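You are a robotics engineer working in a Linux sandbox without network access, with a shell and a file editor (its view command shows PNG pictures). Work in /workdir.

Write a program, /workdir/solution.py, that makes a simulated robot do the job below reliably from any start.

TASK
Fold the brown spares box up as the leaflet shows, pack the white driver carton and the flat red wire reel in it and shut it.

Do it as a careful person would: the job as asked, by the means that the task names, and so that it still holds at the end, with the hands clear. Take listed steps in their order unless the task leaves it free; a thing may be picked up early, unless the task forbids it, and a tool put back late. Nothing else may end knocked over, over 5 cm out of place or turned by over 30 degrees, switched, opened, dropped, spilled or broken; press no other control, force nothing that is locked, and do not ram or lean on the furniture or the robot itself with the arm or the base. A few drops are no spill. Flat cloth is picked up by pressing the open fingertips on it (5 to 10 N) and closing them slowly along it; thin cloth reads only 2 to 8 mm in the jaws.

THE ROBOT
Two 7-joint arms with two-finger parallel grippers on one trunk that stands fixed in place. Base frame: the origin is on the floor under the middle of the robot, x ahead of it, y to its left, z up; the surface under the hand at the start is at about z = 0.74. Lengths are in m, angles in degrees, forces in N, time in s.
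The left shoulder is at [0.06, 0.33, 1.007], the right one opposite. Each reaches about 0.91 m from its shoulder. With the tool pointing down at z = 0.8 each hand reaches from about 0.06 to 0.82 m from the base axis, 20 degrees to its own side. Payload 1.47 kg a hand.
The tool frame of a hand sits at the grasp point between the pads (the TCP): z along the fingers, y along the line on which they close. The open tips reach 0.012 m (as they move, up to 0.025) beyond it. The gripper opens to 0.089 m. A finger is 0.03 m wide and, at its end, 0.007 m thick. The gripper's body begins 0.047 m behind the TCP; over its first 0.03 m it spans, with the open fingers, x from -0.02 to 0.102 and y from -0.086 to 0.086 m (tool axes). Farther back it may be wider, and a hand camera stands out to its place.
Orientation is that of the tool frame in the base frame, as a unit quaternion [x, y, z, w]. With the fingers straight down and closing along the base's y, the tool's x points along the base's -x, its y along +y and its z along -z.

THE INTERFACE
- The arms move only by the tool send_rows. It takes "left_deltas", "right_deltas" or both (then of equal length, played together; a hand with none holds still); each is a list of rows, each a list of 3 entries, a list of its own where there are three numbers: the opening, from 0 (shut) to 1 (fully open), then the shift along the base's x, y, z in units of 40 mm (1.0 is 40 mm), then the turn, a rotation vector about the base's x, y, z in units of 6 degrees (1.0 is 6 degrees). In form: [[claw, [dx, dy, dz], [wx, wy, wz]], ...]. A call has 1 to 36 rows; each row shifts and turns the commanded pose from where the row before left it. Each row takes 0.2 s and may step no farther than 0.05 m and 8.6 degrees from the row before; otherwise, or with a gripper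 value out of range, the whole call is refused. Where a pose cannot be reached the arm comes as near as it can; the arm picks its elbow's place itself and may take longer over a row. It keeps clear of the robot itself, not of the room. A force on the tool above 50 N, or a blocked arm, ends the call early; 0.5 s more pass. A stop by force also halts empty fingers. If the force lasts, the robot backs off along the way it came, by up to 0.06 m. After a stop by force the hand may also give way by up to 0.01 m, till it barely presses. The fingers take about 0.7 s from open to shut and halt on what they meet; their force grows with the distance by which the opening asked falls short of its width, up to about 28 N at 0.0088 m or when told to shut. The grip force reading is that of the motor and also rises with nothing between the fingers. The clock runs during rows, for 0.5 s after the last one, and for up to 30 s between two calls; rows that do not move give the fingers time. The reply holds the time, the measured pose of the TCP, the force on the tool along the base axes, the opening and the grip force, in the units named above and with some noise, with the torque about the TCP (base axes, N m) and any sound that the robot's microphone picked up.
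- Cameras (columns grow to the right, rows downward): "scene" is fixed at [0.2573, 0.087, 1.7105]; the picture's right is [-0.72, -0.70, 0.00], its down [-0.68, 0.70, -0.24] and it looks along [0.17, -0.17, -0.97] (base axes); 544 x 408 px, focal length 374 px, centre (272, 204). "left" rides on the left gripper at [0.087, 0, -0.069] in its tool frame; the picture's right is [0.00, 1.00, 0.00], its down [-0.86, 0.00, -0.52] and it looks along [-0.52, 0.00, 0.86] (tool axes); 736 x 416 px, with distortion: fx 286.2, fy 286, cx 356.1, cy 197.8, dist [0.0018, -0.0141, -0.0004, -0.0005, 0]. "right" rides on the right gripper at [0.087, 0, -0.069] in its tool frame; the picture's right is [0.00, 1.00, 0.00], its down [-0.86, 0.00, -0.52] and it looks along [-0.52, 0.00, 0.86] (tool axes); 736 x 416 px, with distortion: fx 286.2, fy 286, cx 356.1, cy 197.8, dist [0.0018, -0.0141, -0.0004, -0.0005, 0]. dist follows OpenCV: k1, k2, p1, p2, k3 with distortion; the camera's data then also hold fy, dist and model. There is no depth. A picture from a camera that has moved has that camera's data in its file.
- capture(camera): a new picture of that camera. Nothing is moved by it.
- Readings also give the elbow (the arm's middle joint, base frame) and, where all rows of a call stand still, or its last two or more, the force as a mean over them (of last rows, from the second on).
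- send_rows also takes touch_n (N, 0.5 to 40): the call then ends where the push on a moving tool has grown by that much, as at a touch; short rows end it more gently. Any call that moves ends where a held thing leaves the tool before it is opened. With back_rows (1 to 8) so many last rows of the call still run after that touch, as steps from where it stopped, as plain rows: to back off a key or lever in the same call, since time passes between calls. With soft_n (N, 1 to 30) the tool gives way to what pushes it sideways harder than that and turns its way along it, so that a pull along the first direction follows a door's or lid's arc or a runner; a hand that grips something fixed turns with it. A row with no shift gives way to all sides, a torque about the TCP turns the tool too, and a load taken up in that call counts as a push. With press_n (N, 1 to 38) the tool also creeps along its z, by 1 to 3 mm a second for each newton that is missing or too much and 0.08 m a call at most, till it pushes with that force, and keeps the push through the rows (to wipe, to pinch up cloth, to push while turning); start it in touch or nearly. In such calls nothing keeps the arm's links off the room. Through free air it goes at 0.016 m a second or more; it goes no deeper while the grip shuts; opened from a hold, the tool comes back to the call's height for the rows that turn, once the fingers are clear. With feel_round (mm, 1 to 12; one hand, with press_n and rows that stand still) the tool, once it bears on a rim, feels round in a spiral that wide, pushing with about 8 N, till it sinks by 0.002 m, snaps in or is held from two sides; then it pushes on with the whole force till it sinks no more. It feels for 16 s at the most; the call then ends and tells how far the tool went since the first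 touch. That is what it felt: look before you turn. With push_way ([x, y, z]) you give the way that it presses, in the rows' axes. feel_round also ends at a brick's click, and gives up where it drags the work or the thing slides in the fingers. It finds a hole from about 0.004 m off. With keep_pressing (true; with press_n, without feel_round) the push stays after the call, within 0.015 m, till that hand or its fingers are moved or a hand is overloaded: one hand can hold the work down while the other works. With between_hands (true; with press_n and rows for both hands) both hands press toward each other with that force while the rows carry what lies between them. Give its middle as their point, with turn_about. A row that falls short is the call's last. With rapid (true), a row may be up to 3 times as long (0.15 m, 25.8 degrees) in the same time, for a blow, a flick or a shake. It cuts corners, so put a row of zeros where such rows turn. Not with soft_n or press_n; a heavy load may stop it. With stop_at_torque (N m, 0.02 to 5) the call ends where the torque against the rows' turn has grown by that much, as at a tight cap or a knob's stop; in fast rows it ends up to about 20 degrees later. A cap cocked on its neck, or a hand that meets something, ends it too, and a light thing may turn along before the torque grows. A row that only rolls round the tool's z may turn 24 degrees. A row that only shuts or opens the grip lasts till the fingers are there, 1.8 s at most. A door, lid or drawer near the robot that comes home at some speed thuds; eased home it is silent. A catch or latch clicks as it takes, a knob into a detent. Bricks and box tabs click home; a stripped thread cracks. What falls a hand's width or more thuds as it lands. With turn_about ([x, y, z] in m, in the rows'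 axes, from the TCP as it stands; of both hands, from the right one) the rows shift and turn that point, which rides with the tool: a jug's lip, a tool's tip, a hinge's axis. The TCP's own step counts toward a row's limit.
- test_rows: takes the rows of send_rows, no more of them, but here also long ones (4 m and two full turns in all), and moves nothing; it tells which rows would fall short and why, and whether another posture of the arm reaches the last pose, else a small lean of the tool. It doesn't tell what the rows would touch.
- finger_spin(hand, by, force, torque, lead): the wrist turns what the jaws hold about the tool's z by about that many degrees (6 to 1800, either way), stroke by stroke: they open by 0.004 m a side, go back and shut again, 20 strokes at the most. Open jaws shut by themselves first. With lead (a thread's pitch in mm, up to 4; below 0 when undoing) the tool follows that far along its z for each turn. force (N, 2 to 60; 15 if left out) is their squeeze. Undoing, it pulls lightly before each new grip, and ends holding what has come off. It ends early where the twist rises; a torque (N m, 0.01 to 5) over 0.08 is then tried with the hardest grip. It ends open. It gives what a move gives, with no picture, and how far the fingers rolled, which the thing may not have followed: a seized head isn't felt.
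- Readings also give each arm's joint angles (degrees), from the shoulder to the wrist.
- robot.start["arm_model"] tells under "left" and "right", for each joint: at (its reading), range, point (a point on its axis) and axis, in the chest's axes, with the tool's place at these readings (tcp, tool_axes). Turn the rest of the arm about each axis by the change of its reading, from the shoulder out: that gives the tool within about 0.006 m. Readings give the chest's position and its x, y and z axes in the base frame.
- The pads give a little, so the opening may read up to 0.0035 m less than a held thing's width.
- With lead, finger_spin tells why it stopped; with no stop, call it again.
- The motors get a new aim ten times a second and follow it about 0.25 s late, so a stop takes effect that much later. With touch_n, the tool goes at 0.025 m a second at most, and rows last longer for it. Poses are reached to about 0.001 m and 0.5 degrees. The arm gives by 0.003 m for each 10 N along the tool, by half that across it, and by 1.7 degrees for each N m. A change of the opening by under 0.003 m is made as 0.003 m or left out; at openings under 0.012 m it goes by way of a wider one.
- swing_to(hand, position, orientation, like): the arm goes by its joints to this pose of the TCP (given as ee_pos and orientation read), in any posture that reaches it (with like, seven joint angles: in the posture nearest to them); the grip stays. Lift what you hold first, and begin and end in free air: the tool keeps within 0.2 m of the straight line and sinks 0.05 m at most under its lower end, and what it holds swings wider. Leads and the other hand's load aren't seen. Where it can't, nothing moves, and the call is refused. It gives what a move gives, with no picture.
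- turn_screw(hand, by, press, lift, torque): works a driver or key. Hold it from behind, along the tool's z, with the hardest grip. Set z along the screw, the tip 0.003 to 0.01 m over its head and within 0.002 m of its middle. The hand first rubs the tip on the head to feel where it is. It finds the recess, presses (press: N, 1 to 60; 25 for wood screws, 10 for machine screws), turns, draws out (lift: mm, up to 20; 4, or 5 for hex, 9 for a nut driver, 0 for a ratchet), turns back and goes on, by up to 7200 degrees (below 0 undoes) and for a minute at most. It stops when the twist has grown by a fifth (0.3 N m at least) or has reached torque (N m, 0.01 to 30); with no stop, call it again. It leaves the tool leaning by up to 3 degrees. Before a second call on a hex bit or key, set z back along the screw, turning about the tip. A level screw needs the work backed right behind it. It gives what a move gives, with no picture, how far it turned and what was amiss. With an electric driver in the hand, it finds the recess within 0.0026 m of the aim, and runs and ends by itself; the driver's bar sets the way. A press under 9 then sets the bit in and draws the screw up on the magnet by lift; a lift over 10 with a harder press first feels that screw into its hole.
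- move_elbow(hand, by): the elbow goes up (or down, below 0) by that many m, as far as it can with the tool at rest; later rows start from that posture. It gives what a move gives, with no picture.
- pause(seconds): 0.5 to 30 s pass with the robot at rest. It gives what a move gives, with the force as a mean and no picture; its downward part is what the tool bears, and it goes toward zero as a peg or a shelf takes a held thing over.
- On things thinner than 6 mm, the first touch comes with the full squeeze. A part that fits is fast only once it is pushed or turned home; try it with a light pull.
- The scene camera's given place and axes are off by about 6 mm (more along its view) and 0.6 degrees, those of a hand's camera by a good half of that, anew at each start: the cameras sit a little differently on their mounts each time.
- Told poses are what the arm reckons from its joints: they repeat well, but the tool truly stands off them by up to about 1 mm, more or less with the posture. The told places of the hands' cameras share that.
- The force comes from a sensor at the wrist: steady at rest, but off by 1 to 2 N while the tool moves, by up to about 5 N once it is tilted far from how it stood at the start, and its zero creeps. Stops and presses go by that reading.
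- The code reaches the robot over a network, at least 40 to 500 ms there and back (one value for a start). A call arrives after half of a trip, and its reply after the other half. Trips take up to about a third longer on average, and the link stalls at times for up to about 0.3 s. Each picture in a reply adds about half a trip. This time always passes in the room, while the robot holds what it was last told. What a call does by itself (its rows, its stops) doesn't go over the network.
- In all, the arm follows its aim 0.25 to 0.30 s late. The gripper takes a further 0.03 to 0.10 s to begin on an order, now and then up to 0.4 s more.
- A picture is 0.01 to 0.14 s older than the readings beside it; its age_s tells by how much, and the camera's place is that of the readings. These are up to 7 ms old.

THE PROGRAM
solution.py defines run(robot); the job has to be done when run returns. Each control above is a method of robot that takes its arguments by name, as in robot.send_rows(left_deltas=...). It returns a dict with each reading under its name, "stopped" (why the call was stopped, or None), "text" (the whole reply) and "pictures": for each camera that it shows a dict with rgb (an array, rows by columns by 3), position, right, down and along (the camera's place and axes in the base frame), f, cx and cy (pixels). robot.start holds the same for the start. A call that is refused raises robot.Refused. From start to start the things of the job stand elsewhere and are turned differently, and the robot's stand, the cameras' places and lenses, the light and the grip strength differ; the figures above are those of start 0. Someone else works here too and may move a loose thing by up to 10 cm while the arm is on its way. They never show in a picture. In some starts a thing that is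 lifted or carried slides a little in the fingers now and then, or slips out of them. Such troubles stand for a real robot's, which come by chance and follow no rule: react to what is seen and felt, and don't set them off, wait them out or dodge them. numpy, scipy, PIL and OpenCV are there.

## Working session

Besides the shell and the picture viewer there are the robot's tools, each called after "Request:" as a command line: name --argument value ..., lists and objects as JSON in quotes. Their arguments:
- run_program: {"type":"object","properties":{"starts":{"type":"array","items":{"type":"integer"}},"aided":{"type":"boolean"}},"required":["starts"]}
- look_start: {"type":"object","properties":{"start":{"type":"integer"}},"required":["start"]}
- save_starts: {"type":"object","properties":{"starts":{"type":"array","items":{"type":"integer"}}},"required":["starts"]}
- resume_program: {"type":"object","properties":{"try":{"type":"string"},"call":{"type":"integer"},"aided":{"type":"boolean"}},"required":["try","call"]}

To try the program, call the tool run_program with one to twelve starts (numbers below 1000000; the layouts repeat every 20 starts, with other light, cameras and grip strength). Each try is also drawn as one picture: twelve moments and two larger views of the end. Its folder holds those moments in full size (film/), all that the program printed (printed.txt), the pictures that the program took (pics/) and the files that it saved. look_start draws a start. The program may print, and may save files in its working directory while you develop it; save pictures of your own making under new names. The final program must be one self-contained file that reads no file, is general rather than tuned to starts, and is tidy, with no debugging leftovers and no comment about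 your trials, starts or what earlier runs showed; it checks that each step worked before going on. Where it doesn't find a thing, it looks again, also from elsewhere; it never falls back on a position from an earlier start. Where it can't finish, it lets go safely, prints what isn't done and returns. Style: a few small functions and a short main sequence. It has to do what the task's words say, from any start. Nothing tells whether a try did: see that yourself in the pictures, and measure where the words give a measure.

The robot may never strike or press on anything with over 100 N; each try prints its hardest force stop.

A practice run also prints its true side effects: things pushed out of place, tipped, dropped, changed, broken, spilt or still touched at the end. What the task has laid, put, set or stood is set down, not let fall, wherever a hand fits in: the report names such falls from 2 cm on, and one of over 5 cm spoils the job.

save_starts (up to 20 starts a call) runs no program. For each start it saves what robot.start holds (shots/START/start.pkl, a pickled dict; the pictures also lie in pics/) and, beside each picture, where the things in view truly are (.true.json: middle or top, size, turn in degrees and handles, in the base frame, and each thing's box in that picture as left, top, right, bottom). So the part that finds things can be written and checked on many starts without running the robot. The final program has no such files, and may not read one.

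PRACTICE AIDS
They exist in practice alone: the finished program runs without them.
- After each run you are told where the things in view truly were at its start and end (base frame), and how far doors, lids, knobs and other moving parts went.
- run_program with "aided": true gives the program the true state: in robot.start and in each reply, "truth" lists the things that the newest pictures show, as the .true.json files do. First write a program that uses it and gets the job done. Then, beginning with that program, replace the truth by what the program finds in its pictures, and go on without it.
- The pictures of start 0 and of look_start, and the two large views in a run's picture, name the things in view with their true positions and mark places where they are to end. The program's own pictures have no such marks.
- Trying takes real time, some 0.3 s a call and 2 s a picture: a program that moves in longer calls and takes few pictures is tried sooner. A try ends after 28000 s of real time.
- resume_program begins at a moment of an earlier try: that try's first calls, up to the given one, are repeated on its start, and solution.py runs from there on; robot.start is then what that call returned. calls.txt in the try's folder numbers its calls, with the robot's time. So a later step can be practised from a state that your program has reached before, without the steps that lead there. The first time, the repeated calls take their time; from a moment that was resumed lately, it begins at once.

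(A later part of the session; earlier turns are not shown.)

Request:
run_program --starts '[5000,5021,5042,5063,5084,5105]' --aided false

```text
start 5000: the program ran to its end; ended at 1074 s after 539 calls; force stops 0; side effects: none; picture: runs/078_start5000/film.png
truly, at the start (base frame, m): brown spares box middle [0.463, -0.128, 0.741], turned 169.0 degrees; white driver carton middle [0.403, 0.142, 0.748], turned -105.0 degrees; brown spares box inside top [0.462, -0.13, 0.743], turned 169.0 degrees; flat red wire reel middle [0.507, 0.115, 0.748], turned -106.0 degrees; blue workshop t-shirt middle [0.628, 0.307, 0.784], its own corners (two of the hem, then the upper outer ends) [[0.722, 0.316, 0.744], [0.618, 0.288, 0.742], [0.709, 0.436, 0.752], [0.697, 0.248, 0.741]], the middle of its top edge [0.518, 0.34, 0.744], 12% lying open; box leaflet middle [0.733, -0.211, 0.873], turned -94.0 degrees; brown spares box left lid wing middle [0.528, -0.352, 0.741], turned to 0.0 degrees (shut 90.0, open 0.0); brown spares box left back ear middle [0.559, -0.252, 0.741], turned to 0.0 degrees (shut 90.0, open 0.0); brown spares box inner wall middle [0.495, 0.034, 0.741], turned to -0.0 degrees (shut 90.0, open 0.0); brown spares box wall top middle [0.489, 0.004, 0.741], turned to -0.0 degrees (shut 90.0, open 0.0); brown spares box lid middle [0.423, -0.328, 0.741], turned to 0.0 degrees (shut 90.0, open 0.0); brown spares box back wall middle [0.442, -0.23, 0.741], turned to -0.0 degrees (shut 90.0, open 0.0); brown spares box left side middle [0.58, -0.151, 0.741], turned to -0.0 degrees (shut 90.0, open 0.0); brown spares box front wall middle [0.483, -0.026, 0.741], turned to -0.0 degrees (shut 90.0, open 0.0); brown spares box right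 front ear middle [0.366, -0.004, 0.741], turned to -0.0 degrees (shut 90.0, open 0.0); brown spares box lid flap middle [0.405, -0.42, 0.741], turned to 0.0 degrees (shut 90.0, open 0.0)
truly, at the end (base frame, m): brown spares box middle [0.443, 0.11, 0.741], turned -180.0 degrees; brown spares box wall top middle [0.443, 0.183, 0.797], turned to 87.8 degrees (shut 90.0, open 0.0); brown spares box lid middle [0.444, 0.103, 0.796], turned to 93.0 degrees (shut 90.0, open 0.0); brown spares box lid flap middle [0.443, 0.175, 0.772], turned to 86.8 degrees (shut 90.0, open 0.0); brown spares box inner wall middle [0.443, 0.18, 0.77], turned to 91.4 degrees (shut 90.0, open 0.0); brown spares box front wall middle [0.443, 0.187, 0.769], turned to 89.5 degrees (shut 90.0, open 0.0); brown spares box left lid wing middle [0.531, 0.106, 0.775], turned to 88.1 degrees (shut 90.0, open 0.0); brown spares box right lid wing middle [0.356, 0.105, 0.775], turned to 88.1 degrees (shut 90.0, open 0.0); brown spares box left side middle [0.535, 0.11, 0.769], turned to 89.4 degrees (shut 90.0, open 0.0); brown spares box right side middle [0.352, 0.109, 0.769], turned to 89.4 degrees (shut 90.0, open 0.0); brown spares box back wall middle [0.444, 0.032, 0.769], turned to 87.7 degrees (shut 90.0, open 0.0); blue workshop t-shirt middle [0.628, 0.307, 0.783], its own corners (two of the hem, then the upper outer ends) [[0.722, 0.316, 0.744], [0.618, 0.288, 0.742], [0.707, 0.438, 0.752], [0.697, 0.248, 0.741]], the middle of its top edge [0.517, 0.34, 0.744], 12% lying open; box leaflet middle [0.733, -0.211, 0.873], turned -94.0 degrees
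truly, parts that move: brown spares box left lid wing turns from 90 (shut) to 0 (open) degrees: 0 at the start, 0 to 164.5 on the way, 88.1 at the end; brown spares box left back ear turns from 90 (shut) to 0 (open) degrees: 0 at the start, -14.7 to 158.1 on the way, 89.5 at the end; brown spares box inner wall turns from 90 (shut) to 0 (open) degrees: -0 at the start, -6.4 to 109.1 on the way, 91.4 at the end; brown spares box wall top turns from 90 (shut) to 0 (open) degrees: -0 at the start, -0 to 110.8 on the way, 87.8 at the end; brown spares box lid turns from 90 (shut) to 0 (open) degrees: 0 at the start, -0.2 to 93 on the way, 93 at the end; brown spares box back wall turns from 90 (shut) to 0 (open) degrees: -0 at the start, -0.2 to 90.5 on the way, 87.7 at the end; brown spares box left side turns from 90 (shut) to 0 (open) degrees: -0 at the start, -0 to 141.8 on the way, 89.4 at the end; brown spares box front wall turns from 90 (shut) to 0 (open) degrees: -0 at the start, -0 to 91.5 on the way, 89.5 at the end
The box is folded, packed and shut.

start 5021: the program ran to its end; ended at 998 s after 525 calls; force stops 0; side effects: none; picture: runs/078_start5021/film.png
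truly, at the start (base frame, m): brown spares box middle [0.452, -0.155, 0.741], turned 175.0 degrees; white driver carton middle [0.385, 0.108, 0.748], turned 44.0 degrees; brown spares box inside top [0.452, -0.157, 0.743], turned 175.0 degrees; flat red wire reel middle [0.51, 0.082, 0.748], turned -85.0 degrees; brown spares box inner wall middle [0.466, 0.01, 0.741], turned to -0.0 degrees (shut 90.0, open 0.0); brown spares box wall top middle [0.464, -0.021, 0.741], turned to -0.0 degrees (shut 90.0, open 0.0); brown spares box back wall middle [0.444, -0.259, 0.741], turned to -0.0 degrees (shut 90.0, open 0.0); brown spares box right side middle [0.334, -0.146, 0.741], turned to -0.0 degrees (shut 90.0, open 0.0); brown spares box right back ear middle [0.325, -0.248, 0.741], turned to 0.0 degrees (shut 90.0, open 0.0); brown spares box front wall middle [0.461, -0.051, 0.741], turned to -0.0 degrees (shut 90.0, open 0.0); blue workshop t-shirt middle [0.628, 0.308, 0.784], its own corners (two of the hem, then the upper outer ends) [[0.722, 0.316, 0.744], [0.618, 0.289, 0.742], [0.708, 0.437, 0.752], [0.697, 0.248, 0.741]], the middle of its top edge [0.517, 0.34, 0.744], 12% lying open; brown spares box right front ear middle [0.342, -0.043, 0.741], turned to -0.0 degrees (shut 90.0, open 0.0); brown spares box left side middle [0.571, -0.165, 0.741], turned to -0.0 degrees (shut 90.0, open 0.0); brown spares box left back ear middle [0.563, -0.267, 0.741], turned to 0.0 degrees (shut 90.0, open 0.0); brown spares box lid middle [0.436, -0.358, 0.741], turned to 0.0 degrees (shut 90.0, open 0.0); brown spares box left front ear middle [0.58, -0.063, 0.741], turned to -0.0 degrees (shut 90.0, open 0.0)
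truly, at the end (base frame, m): brown spares box middle [0.413, 0.114, 0.741], turned 180.0 degrees; brown spares box wall top middle [0.413, 0.187, 0.797], turned to 88.4 degrees (shut 90.0, open 0.0); brown spares box lid middle [0.413, 0.107, 0.796], turned to 92.8 degrees (shut 90.0, open 0.0); brown spares box lid flap middle [0.413, 0.179, 0.772], turned to 87.0 degrees (shut 90.0, open 0.0); brown spares box inner wall middle [0.413, 0.183, 0.77], turned to 90.9 degrees (shut 90.0, open 0.0); brown spares box front wall middle [0.413, 0.191, 0.769], turned to 89.5 degrees (shut 90.0, open 0.0); brown spares box left lid wing middle [0.501, 0.11, 0.775], turned to 88.1 degrees (shut 90.0, open 0.0); brown spares box right lid wing middle [0.326, 0.11, 0.775], turned to 88.1 degrees (shut 90.0, open 0.0); brown spares box left side middle [0.505, 0.114, 0.769], turned to 89.4 degrees (shut 90.0, open 0.0); brown spares box right side middle [0.322, 0.114, 0.769], turned to 89.4 degrees (shut 90.0, open 0.0); brown spares box back wall middle [0.413, 0.036, 0.769], turned to 87.7 degrees (shut 90.0, open 0.0); brown spares box left back ear middle [0.476, 0.04, 0.769], turned to 89.5 degrees (shut 90.0, open 0.0); blue workshop t-shirt middle [0.628, 0.307, 0.783], its own corners (two of the hem, then the upper outer ends) [[0.722, 0.316, 0.744], [0.618, 0.289, 0.742], [0.708, 0.437, 0.752], [0.697, 0.248, 0.741]], the middle of its top edge [0.517, 0.34, 0.744], 12% lying open; box leaflet middle [0.723, -0.129, 0.873], turned -84.0 degrees
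truly, parts that move: brown spares box inner wall turns from 90 (shut) to 0 (open) degrees: -0 at the start, -7.5 to 109.6 on the way, 90.9 at the end; brown spares box wall top turns from 90 (shut) to 0 (open) degrees: -0 at the start, -0 to 110.5 on the way, 88.4 at the end; brown spares box back wall turns from 90 (shut) to 0 (open) degrees: -0 at the start, -0.7 to 90.5 on the way, 87.7 at the end; brown spares box right side turns from 90 (shut) to 0 (open) degrees: -0 at the start, -0 to 137.6 on the way, 89.4 at the end; brown spares box right back ear turns from 90 (shut) to 0 (open) degrees: 0 at the start, -6 to 163.2 on the way, 89.5 at the end; brown spares box front wall turns from 90 (shut) to 0 (open) degrees: -0 at the start, -0.1 to 91.1 on the way, 89.5 at the end; brown spares box right front ear turns from 90 (shut) to 0 (open) degrees: -0 at the start, -6 to 158.9 on the way, 89.6 at the end; brown spares box left side turns from 90 (shut) to 0 (open) degrees: -0 at the start, -0 to 141.3 on the way, 89.4 at the end
The box is folded, packed and shut.

start 5042: the program ran to its end; ended at 1047 s after 537 calls; force stops 0; side effects: none; picture: runs/078_start5042/film.png
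truly, at the start (base frame, m): brown spares box middle [0.468, -0.173, 0.741], turned 174.0 degrees; white driver carton middle [0.354, 0.113, 0.748], turned 61.0 degrees; brown spares box inside top [0.468, -0.175, 0.743], turned 174.0 degrees; flat red wire reel middle [0.468, 0.126, 0.748], turned -73.0 degrees; brown spares box right back ear middle [0.339, -0.263, 0.741], turned to 0.0 degrees (shut 90.0, open 0.0); brown spares box back wall middle [0.457, -0.277, 0.741], turned to -0.0 degrees (shut 90.0, open 0.0); brown spares box right side middle [0.35, -0.161, 0.741], turned to -0.0 degrees (shut 90.0, open 0.0); brown spares box right lid wing middle [0.339, -0.367, 0.741], turned to 0.0 degrees (shut 90.0, open 0.0); brown spares box lid middle [0.447, -0.376, 0.741], turned to 0.0 degrees (shut 90.0, open 0.0); brown spares box inner wall middle [0.486, -0.009, 0.741], turned to -0.0 degrees (shut 90.0, open 0.0); brown spares box right front ear middle [0.361, -0.059, 0.741], turned to -0.0 degrees (shut 90.0, open 0.0); brown spares box front wall middle [0.479, -0.07, 0.741], turned to -0.0 degrees (shut 90.0, open 0.0); brown spares box left back ear middle [0.576, -0.288, 0.741], turned to 0.0 degrees (shut 90.0, open 0.0); blue workshop t-shirt middle [0.628, 0.358, 0.784], its own corners (two of the hem, then the upper outer ends) [[0.722, 0.366, 0.744], [0.618, 0.339, 0.742], [0.708, 0.487, 0.752], [0.697, 0.298, 0.741]], the middle of its top edge [0.517, 0.39, 0.744], 12% lying open; brown spares box left side middle [0.587, -0.186, 0.741], turned to -0.0 degrees (shut 90.0, open 0.0); brown spares box wall top middle [0.483, -0.039, 0.741], turned to -0.0 degrees (shut 90.0, open 0.0)
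truly, at the end (base frame, m): brown spares box middle [0.442, 0.113, 0.741], turned -180.0 degrees; brown spares box wall top middle [0.442, 0.186, 0.797], turned to 88.6 degrees (shut 90.0, open 0.0); brown spares box lid middle [0.442, 0.105, 0.797], turned to 92.3 degrees (shut 90.0, open 0.0); brown spares box lid flap middle [0.442, 0.178, 0.774], turned to 87.5 degrees (shut 90.0, open 0.0); brown spares box inner wall middle [0.442, 0.182, 0.77], turned to 90.7 degrees (shut 90.0, open 0.0); brown spares box front wall middle [0.442, 0.189, 0.769], turned to 89.5 degrees (shut 90.0, open 0.0); brown spares box left lid wing middle [0.53, 0.109, 0.776], turned to 88.0 degrees (shut 90.0, open 0.0); brown spares box right lid wing middle [0.355, 0.108, 0.776], turned to 88.0 degrees (shut 90.0, open 0.0); brown spares box left side middle [0.534, 0.113, 0.769], turned to 89.3 degrees (shut 90.0, open 0.0); brown spares box right side middle [0.351, 0.112, 0.769], turned to 89.3 degrees (shut 90.0, open 0.0); brown spares box back wall middle [0.443, 0.035, 0.769], turned to 87.7 degrees (shut 90.0, open 0.0); blue workshop t-shirt middle [0.628, 0.358, 0.783], its own corners (two of the hem, then the upper outer ends) [[0.722, 0.366, 0.744], [0.618, 0.339, 0.742], [0.708, 0.487, 0.752], [0.697, 0.298, 0.741]], the middle of its top edge [0.517, 0.39, 0.744], 12% lying open; box leaflet middle [0.724, -0.149, 0.873], turned -93.0 degrees
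truly, parts that move: brown spares box right back ear turns from 90 (shut) to 0 (open) degrees: 0 at the start, -6.9 to 161.7 on the way, 89.4 at the end; brown spares box back wall turns from 90 (shut) to 0 (open) degrees: -0 at the start, -0.3 to 90.5 on the way, 87.7 at the end; brown spares box right side turns from 90 (shut) to 0 (open) degrees: -0 at the start, -0 to 138.1 on the way, 89.3 at the end; brown spares box right lid wing turns from 90 (shut) to 0 (open) degrees: 0 at the start, 0 to 160.2 on the way, 88 at the end; brown spares box lid turns from 90 (shut) to 0 (open) degrees: 0 at the start, -0.2 to 92.3 on the way, 92.3 at the end; brown spares box inner wall turns from 90 (shut) to 0 (open) degrees: -0 at the start, -7 to 107.6 on the way, 90.7 at the end; brown spares box right front ear turns from 90 (shut) to 0 (open) degrees: -0 at the start, -6.9 to 162.7 on the way, 89.6 at the end; brown spares box front wall turns from 90 (shut) to 0 (open) degrees: -0 at the start, -0 to 91.1 on the way, 89.5 at the end
The box is folded, packed and shut.

start 5063: the program ran to its end; ended at 1052 s after 532 calls; force stops 0; side effects: none; picture: runs/078_start5063/film.png
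truly, at the start (base frame, m): brown spares box middle [0.41, -0.131, 0.741], turned -179.0 degrees; white driver carton middle [0.314, 0.166, 0.748], turned 118.0 degrees; brown spares box inside top [0.41, -0.133, 0.743], turned -179.0 degrees; flat red wire reel middle [0.443, 0.146, 0.748], turned -95.0 degrees; brown spares box back wall middle [0.412, -0.236, 0.741], turned to -0.0 degrees (shut 90.0, open 0.0); box leaflet middle [0.669, -0.206, 0.873], turned -87.0 degrees; brown spares box left back ear middle [0.531, -0.231, 0.741], turned to 0.0 degrees (shut 90.0, open 0.0); brown spares box left side middle [0.529, -0.129, 0.741], turned to -0.0 degrees (shut 90.0, open 0.0); brown spares box right back ear middle [0.293, -0.236, 0.741], turned to 0.0 degrees (shut 90.0, open 0.0); brown spares box right side middle [0.291, -0.134, 0.741], turned to -0.0 degrees (shut 90.0, open 0.0); brown spares box lid middle [0.414, -0.335, 0.741], turned to 0.0 degrees (shut 90.0, open 0.0); brown spares box front wall middle [0.408, -0.027, 0.741], turned to -0.0 degrees (shut 90.0, open 0.0); brown spares box left lid wing middle [0.522, -0.336, 0.741], turned to 0.0 degrees (shut 90.0, open 0.0); brown spares box left front ear middle [0.527, -0.026, 0.741], turned to -0.0 degrees (shut 90.0, open 0.0); brown spares box wall top middle [0.407, 0.004, 0.741], turned to -0.0 degrees (shut 90.0, open 0.0); brown spares box right lid wing middle [0.306, -0.34, 0.741], turned to 0.0 degrees (shut 90.0, open 0.0)
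truly, at the end (base frame, m): brown spares box middle [0.396, 0.111, 0.741], turned 180.0 degrees; brown spares box wall top middle [0.397, 0.184, 0.797], turned to 89.0 degrees (shut 90.0, open 0.0); brown spares box lid middle [0.396, 0.103, 0.796], turned to 92.5 degrees (shut 90.0, open 0.0); brown spares box lid flap middle [0.397, 0.176, 0.773], turned to 87.2 degrees (shut 90.0, open 0.0); brown spares box inner wall middle [0.397, 0.18, 0.77], turned to 90.2 degrees (shut 90.0, open 0.0); brown spares box front wall middle [0.397, 0.187, 0.769], turned to 89.5 degrees (shut 90.0, open 0.0); brown spares box left lid wing middle [0.484, 0.106, 0.775], turned to 88.0 degrees (shut 90.0, open 0.0); brown spares box right lid wing middle [0.309, 0.107, 0.775], turned to 88.0 degrees (shut 90.0, open 0.0); brown spares box left side middle [0.488, 0.11, 0.769], turned to 89.3 degrees (shut 90.0, open 0.0); brown spares box right side middle [0.304, 0.111, 0.769], turned to 89.3 degrees (shut 90.0, open 0.0); brown spares box back wall middle [0.396, 0.033, 0.769], turned to 87.7 degrees (shut 90.0, open 0.0); brown spares box left back ear middle [0.458, 0.037, 0.769], turned to 89.5 degrees (shut 90.0, open 0.0); box leaflet middle [0.669, -0.206, 0.873], turned -87.0 degrees; blue workshop t-shirt middle [0.578, 0.357, 0.783], its own corners (two of the hem, then the upper outer ends) [[0.672, 0.366, 0.744], [0.568, 0.339, 0.742], [0.658, 0.487, 0.752], [0.647, 0.298, 0.741]], the middle of its top edge [0.467, 0.39, 0.744], 12% lying open
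truly, parts that move: brown spares box back wall turns from 90 (shut) to 0 (open) degrees: -0 at the start, -0.3 to 90.5 on the way, 87.7 at the end; brown spares box left back ear turns from 90 (shut) to 0 (open) degrees: 0 at the start, -14 to 158.1 on the way, 89.5 at the end; brown spares box left side turns from 90 (shut) to 0 (open) degrees: -0 at the start, -0 to 141.5 on the way, 89.3 at the end; brown spares box right back ear turns from 90 (shut) to 0 (open) degrees: 0 at the start, -6.9 to 163.2 on the way, 89.4 at the end; brown spares box right side turns from 90 (shut) to 0 (open) degrees: -0 at the start, -0 to 138.1 on the way, 89.3 at the end; brown spares box lid turns from 90 (shut) to 0 (open) degrees: 0 at the start, -0.2 to 92.5 on the way, 92.5 at the end; brown spares box front wall turns from 90 (shut) to 0 (open) degrees: -0 at the start, -0 to 91.2 on the way, 89.5 at the end; brown spares box left lid wing turns from 90 (shut) to 0 (open) degrees: 0 at the start, 0 to 162.3 on the way, 88 at the end
The box is folded, packed and shut.

start 5084: the program ran to its end; ended at 1240 s after 537 calls; force stops 0; side effects: none; picture: runs/078_start5084/film.png
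truly, at the start (base frame, m): brown spares box middle [0.458, -0.166, 0.741], turned -172.0 degrees; white driver carton middle [0.4, 0.123, 0.748], turned 112.0 degrees; brown spares box inside top [0.458, -0.167, 0.743], turned -172.0 degrees; flat red wire reel middle [0.503, 0.099, 0.748], turned -79.0 degrees; brown spares box right side middle [0.34, -0.182, 0.741], turned to -0.0 degrees (shut 90.0, open 0.0); brown spares box back wall middle [0.473, -0.269, 0.741], turned to -0.0 degrees (shut 90.0, open 0.0); brown spares box front wall middle [0.444, -0.062, 0.741], turned to -0.0 degrees (shut 90.0, open 0.0); brown spares box right back ear middle [0.354, -0.284, 0.741], turned to 0.0 degrees (shut 90.0, open 0.0); brown spares box right front ear middle [0.326, -0.081, 0.741], turned to -0.0 degrees (shut 90.0, open 0.0); brown spares box wall top middle [0.439, -0.032, 0.741], turned to -0.0 degrees (shut 90.0, open 0.0); brown spares box left side middle [0.576, -0.149, 0.741], turned to -0.0 degrees (shut 90.0, open 0.0); brown spares box inner wall middle [0.435, -0.002, 0.741], turned to -0.0 degrees (shut 90.0, open 0.0); brown spares box left back ear middle [0.59, -0.251, 0.741], turned to 0.0 degrees (shut 90.0, open 0.0); brown spares box left front ear middle [0.562, -0.047, 0.741], turned to -0.0 degrees (shut 90.0, open 0.0); brown spares box lid middle [0.486, -0.367, 0.741], turned to 0.0 degrees (shut 90.0, open 0.0); box leaflet middle [0.724, -0.13, 0.873], turned -75.0 degrees
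truly, at the end (base frame, m): brown spares box middle [0.398, 0.11, 0.741], turned -180.0 degrees; brown spares box wall top middle [0.397, 0.184, 0.797], turned to 88.9 degrees (shut 90.0, open 0.0); brown spares box lid middle [0.398, 0.103, 0.796], turned to 92.6 degrees (shut 90.0, open 0.0); brown spares box lid flap middle [0.397, 0.175, 0.773], turned to 87.2 degrees (shut 90.0, open 0.0); brown spares box inner wall middle [0.397, 0.18, 0.77], turned to 90.4 degrees (shut 90.0, open 0.0); brown spares box front wall middle [0.397, 0.187, 0.769], turned to 89.5 degrees (shut 90.0, open 0.0); brown spares box right lid wing middle [0.31, 0.106, 0.775], turned to 88.1 degrees (shut 90.0, open 0.0); brown spares box left lid wing middle [0.485, 0.107, 0.775], turned to 88.1 degrees (shut 90.0, open 0.0); brown spares box right side middle [0.306, 0.11, 0.769], turned to 89.3 degrees (shut 90.0, open 0.0); brown spares box left side middle [0.489, 0.111, 0.769], turned to 89.3 degrees (shut 90.0, open 0.0); brown spares box back wall middle [0.398, 0.032, 0.769], turned to 87.7 degrees (shut 90.0, open 0.0); brown spares box left back ear middle [0.461, 0.037, 0.769], turned to 89.5 degrees (shut 90.0, open 0.0); blue workshop t-shirt middle [0.628, 0.308, 0.784], its own corners (two of the hem, then the upper outer ends) [[0.722, 0.316, 0.744], [0.618, 0.289, 0.742], [0.708, 0.437, 0.752], [0.697, 0.248, 0.741]], the middle of its top edge [0.517, 0.34, 0.744], 12% lying open; box leaflet middle [0.724, -0.13, 0.873], turned -75.0 degrees
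truly, parts that move: brown spares box right side turns from 90 (shut) to 0 (open) degrees: -0 at the start, -0 to 138.6 on the way, 89.3 at the end; brown spares box back wall turns from 90 (shut) to 0 (open) degrees: -0 at the start, -0.1 to 90.5 on the way, 87.7 at the end; brown spares box front wall turns from 90 (shut) to 0 (open) degrees: -0 at the start, -0 to 90.8 on the way, 89.5 at the end; brown spares box right back ear turns from 90 (shut) to 0 (open) degrees: 0 at the start, -8.1 to 162.1 on the way, 89.5 at the end; brown spares box right front ear turns from 90 (shut) to 0 (open) degrees: -0 at the start, -8.1 to 165.4 on the way, 89.6 at the end; brown spares box wall top turns from 90 (shut) to 0 (open) degrees: -0 at the start, -0 to 112.2 on the way, 88.9 at the end; brown spares box left side turns from 90 (shut) to 0 (open) degrees: -0 at the start, -0 to 143 on the way, 89.3 at the end; brown spares box inner wall turns from 90 (shut) to 0 (open) degrees: -0 at the start, -7.2 to 108.2 on the way, 90.4 at the end
The box is folded, packed and shut.

start 5105: the program ran to its end; ended at 1067 s after 549 calls; force stops 0; side effects: none; picture: runs/078_start5105/film.png
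truly, at the start (base frame, m): brown spares box middle [0.4, -0.166, 0.741], turned -177.0 degrees; white driver carton middle [0.301, 0.095, 0.748], turned 130.0 degrees; brown spares box inside top [0.4, -0.168, 0.743], turned -177.0 degrees; flat red wire reel middle [0.426, 0.161, 0.748], turned -89.0 degrees; brown spares box left lid wing middle [0.519, -0.366, 0.741], turned to 0.0 degrees (shut 90.0, open 0.0); brown spares box left back ear middle [0.525, -0.262, 0.741], turned to 0.0 degrees (shut 90.0, open 0.0); brown spares box lid middle [0.411, -0.369, 0.741], turned to 0.0 degrees (shut 90.0, open 0.0); brown spares box back wall middle [0.406, -0.27, 0.741], turned to -0.0 degrees (shut 90.0, open 0.0); brown spares box inner wall middle [0.391, -0.001, 0.741], turned to -0.0 degrees (shut 90.0, open 0.0); brown spares box lid flap middle [0.417, -0.463, 0.741], turned to 0.0 degrees (shut 90.0, open 0.0); brown spares box wall top middle [0.393, -0.031, 0.741], turned to -0.0 degrees (shut 90.0, open 0.0); brown spares box left side middle [0.519, -0.16, 0.741], turned to -0.0 degrees (shut 90.0, open 0.0); brown spares box left front ear middle [0.514, -0.057, 0.741], turned to -0.0 degrees (shut 90.0, open 0.0); brown spares box front wall middle [0.395, -0.062, 0.741], turned to -0.0 degrees (shut 90.0, open 0.0); brown spares box right lid wing middle [0.304, -0.378, 0.741], turned to 0.0 degrees (shut 90.0, open 0.0); box leaflet middle [0.689, -0.05, 0.873], turned -78.0 degrees
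truly, at the end (base frame, m): brown spares box middle [0.381, 0.111, 0.741], turned -180.0 degrees; brown spares box wall top middle [0.38, 0.184, 0.797], turned to 87.1 degrees (shut 90.0, open 0.0); brown spares box lid middle [0.381, 0.103, 0.796], turned to 92.9 degrees (shut 90.0, open 0.0); brown spares box lid flap middle [0.38, 0.176, 0.772], turned to 86.9 degrees (shut 90.0, open 0.0); brown spares box inner wall middle [0.38, 0.18, 0.77], turned to 92.2 degrees (shut 90.0, open 0.0); brown spares box front wall middle [0.38, 0.187, 0.769], turned to 89.5 degrees (shut 90.0, open 0.0); brown spares box left lid wing middle [0.468, 0.107, 0.775], turned to 88.1 degrees (shut 90.0, open 0.0); brown spares box right lid wing middle [0.293, 0.106, 0.775], turned to 88.1 degrees (shut 90.0, open 0.0); brown spares box left side middle [0.472, 0.111, 0.769], turned to 89.4 degrees (shut 90.0, open 0.0); brown spares box right side middle [0.289, 0.11, 0.769], turned to 89.4 degrees (shut 90.0, open 0.0); brown spares box back wall middle [0.381, 0.033, 0.769], turned to 87.7 degrees (shut 90.0, open 0.0); brown spares box left back ear middle [0.443, 0.037, 0.769], turned to 89.6 degrees (shut 90.0, open 0.0); blue workshop t-shirt middle [0.578, 0.357, 0.784], its own corners (two of the hem, then the upper outer ends) [[0.672, 0.366, 0.744], [0.568, 0.338, 0.742], [0.659, 0.486, 0.752], [0.647, 0.298, 0.741]], the middle of its top edge [0.468, 0.39, 0.744], 12% lying open; box leaflet middle [0.689, -0.05, 0.873], turned -78.0 degrees
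truly, parts that move: brown spares box left lid wing turns from 90 (shut) to 0 (open) degrees: 0 at the start, 0 to 163.6 on the way, 88.1 at the end; brown spares box left back ear turns from 90 (shut) to 0 (open) degrees: 0 at the start, -19 to 158.9 on the way, 89.6 at the end; brown spares box lid turns from 90 (shut) to 0 (open) degrees: 0 at the start, -0.3 to 92.9 on the way, 92.9 at the end; brown spares box back wall turns from 90 (shut) to 0 (open) degrees: -0 at the start, -0.1 to 90.5 on the way, 87.7 at the end; brown spares box inner wall turns from 90 (shut) to 0 (open) degrees: -0 at the start, -7.5 to 111.4 on the way, 92.2 at the end; brown spares box lid flap turns from 90 (shut) to 0 (open) degrees: 0 at the start, 0 to 113.6 on the way, 86.9 at the end; brown spares box wall top turns from 90 (shut) to 0 (open) degrees: -0 at the start, -0 to 111.2 on the way, 87.1 at the end; brown spares box left side turns from 90 (shut) to 0 (open) degrees: -0 at the start, -0 to 143.1 on the way, 89.4 at the end
The box is folded, packed and shut.
```

```bash
cd /workdir && ls runs/078_start5000 runs/078_start5000/film; ls runs/078_start5000/pics | tail -14; cat runs/078_*/printed.txt
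```

```text
runs/078_start5000:
calls.txt
film
film.png
pics
printed.txt
solution.py

runs/078_start5000/film:
00_0s.png
01_37s.png
02_72s.png
03_109s.png
04_156s.png
05_220s.png
06_368s.png
07_517s.png
08_680s.png
09_801s.png
10_940s.png
11_1074s.png
513_left.json
513_left.png
517_left.json
517_left.png
533_left.json
533_left.png
537_left.json
537_left.png
552_left.json
552_left.png
558_left.json
558_left.png
587_left.json
587_left.png
The box is folded, packed and shut.
The box is folded, packed and shut.
The box is folded, packed and shut.
The box is folded, packed and shut.
The box is folded, packed and shut.
The box is folded, packed and shut.
```

View /workdir/runs/078_start5000/film.png

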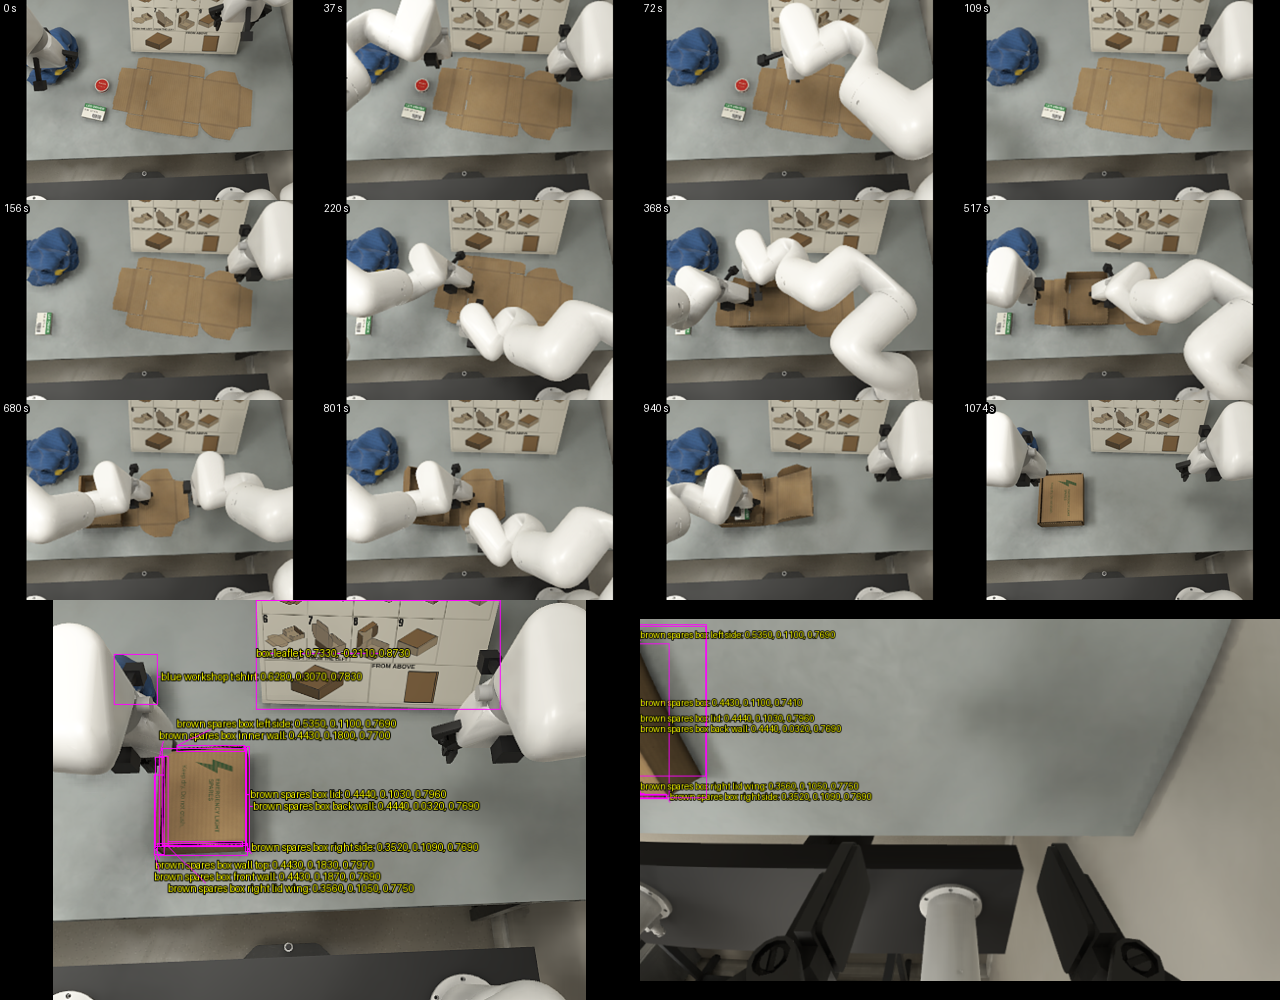

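```bash
cd /workdir && cat > tmp/fin.py <<'E'
import sys,glob,cv2,numpy as np
rows=[]
for d in sum((sorted(glob.glob(f'/workdir/runs/{p}*')) for p in sys.argv[2:]),[]):
    P=sorted(glob.glob(d+'/pics/*_left.png'),key=lambda p:int(p.split('/')[-1].split('_')[0]))[-2:]
    t=[cv2.imread(p) for p in P]; t=[cv2.resize(i[:,110:630],(325,260)) for i in t]
    r=np.hstack(t); cv2.putText(r,d.split('start')[-1],(4,18),0,0.6,(0,255,255),2); rows.append(r)
if len(rows)%2: rows.append(np.zeros_like(rows[0]))
cv2.imwrite(sys.argv[1],np.vstack([np.hstack(rows[k:k+2]) for k in range(0,len(rows),2)]))
E
python3 tmp/fin.py tmp/fin078.png 078
```

```text
(no output)
```

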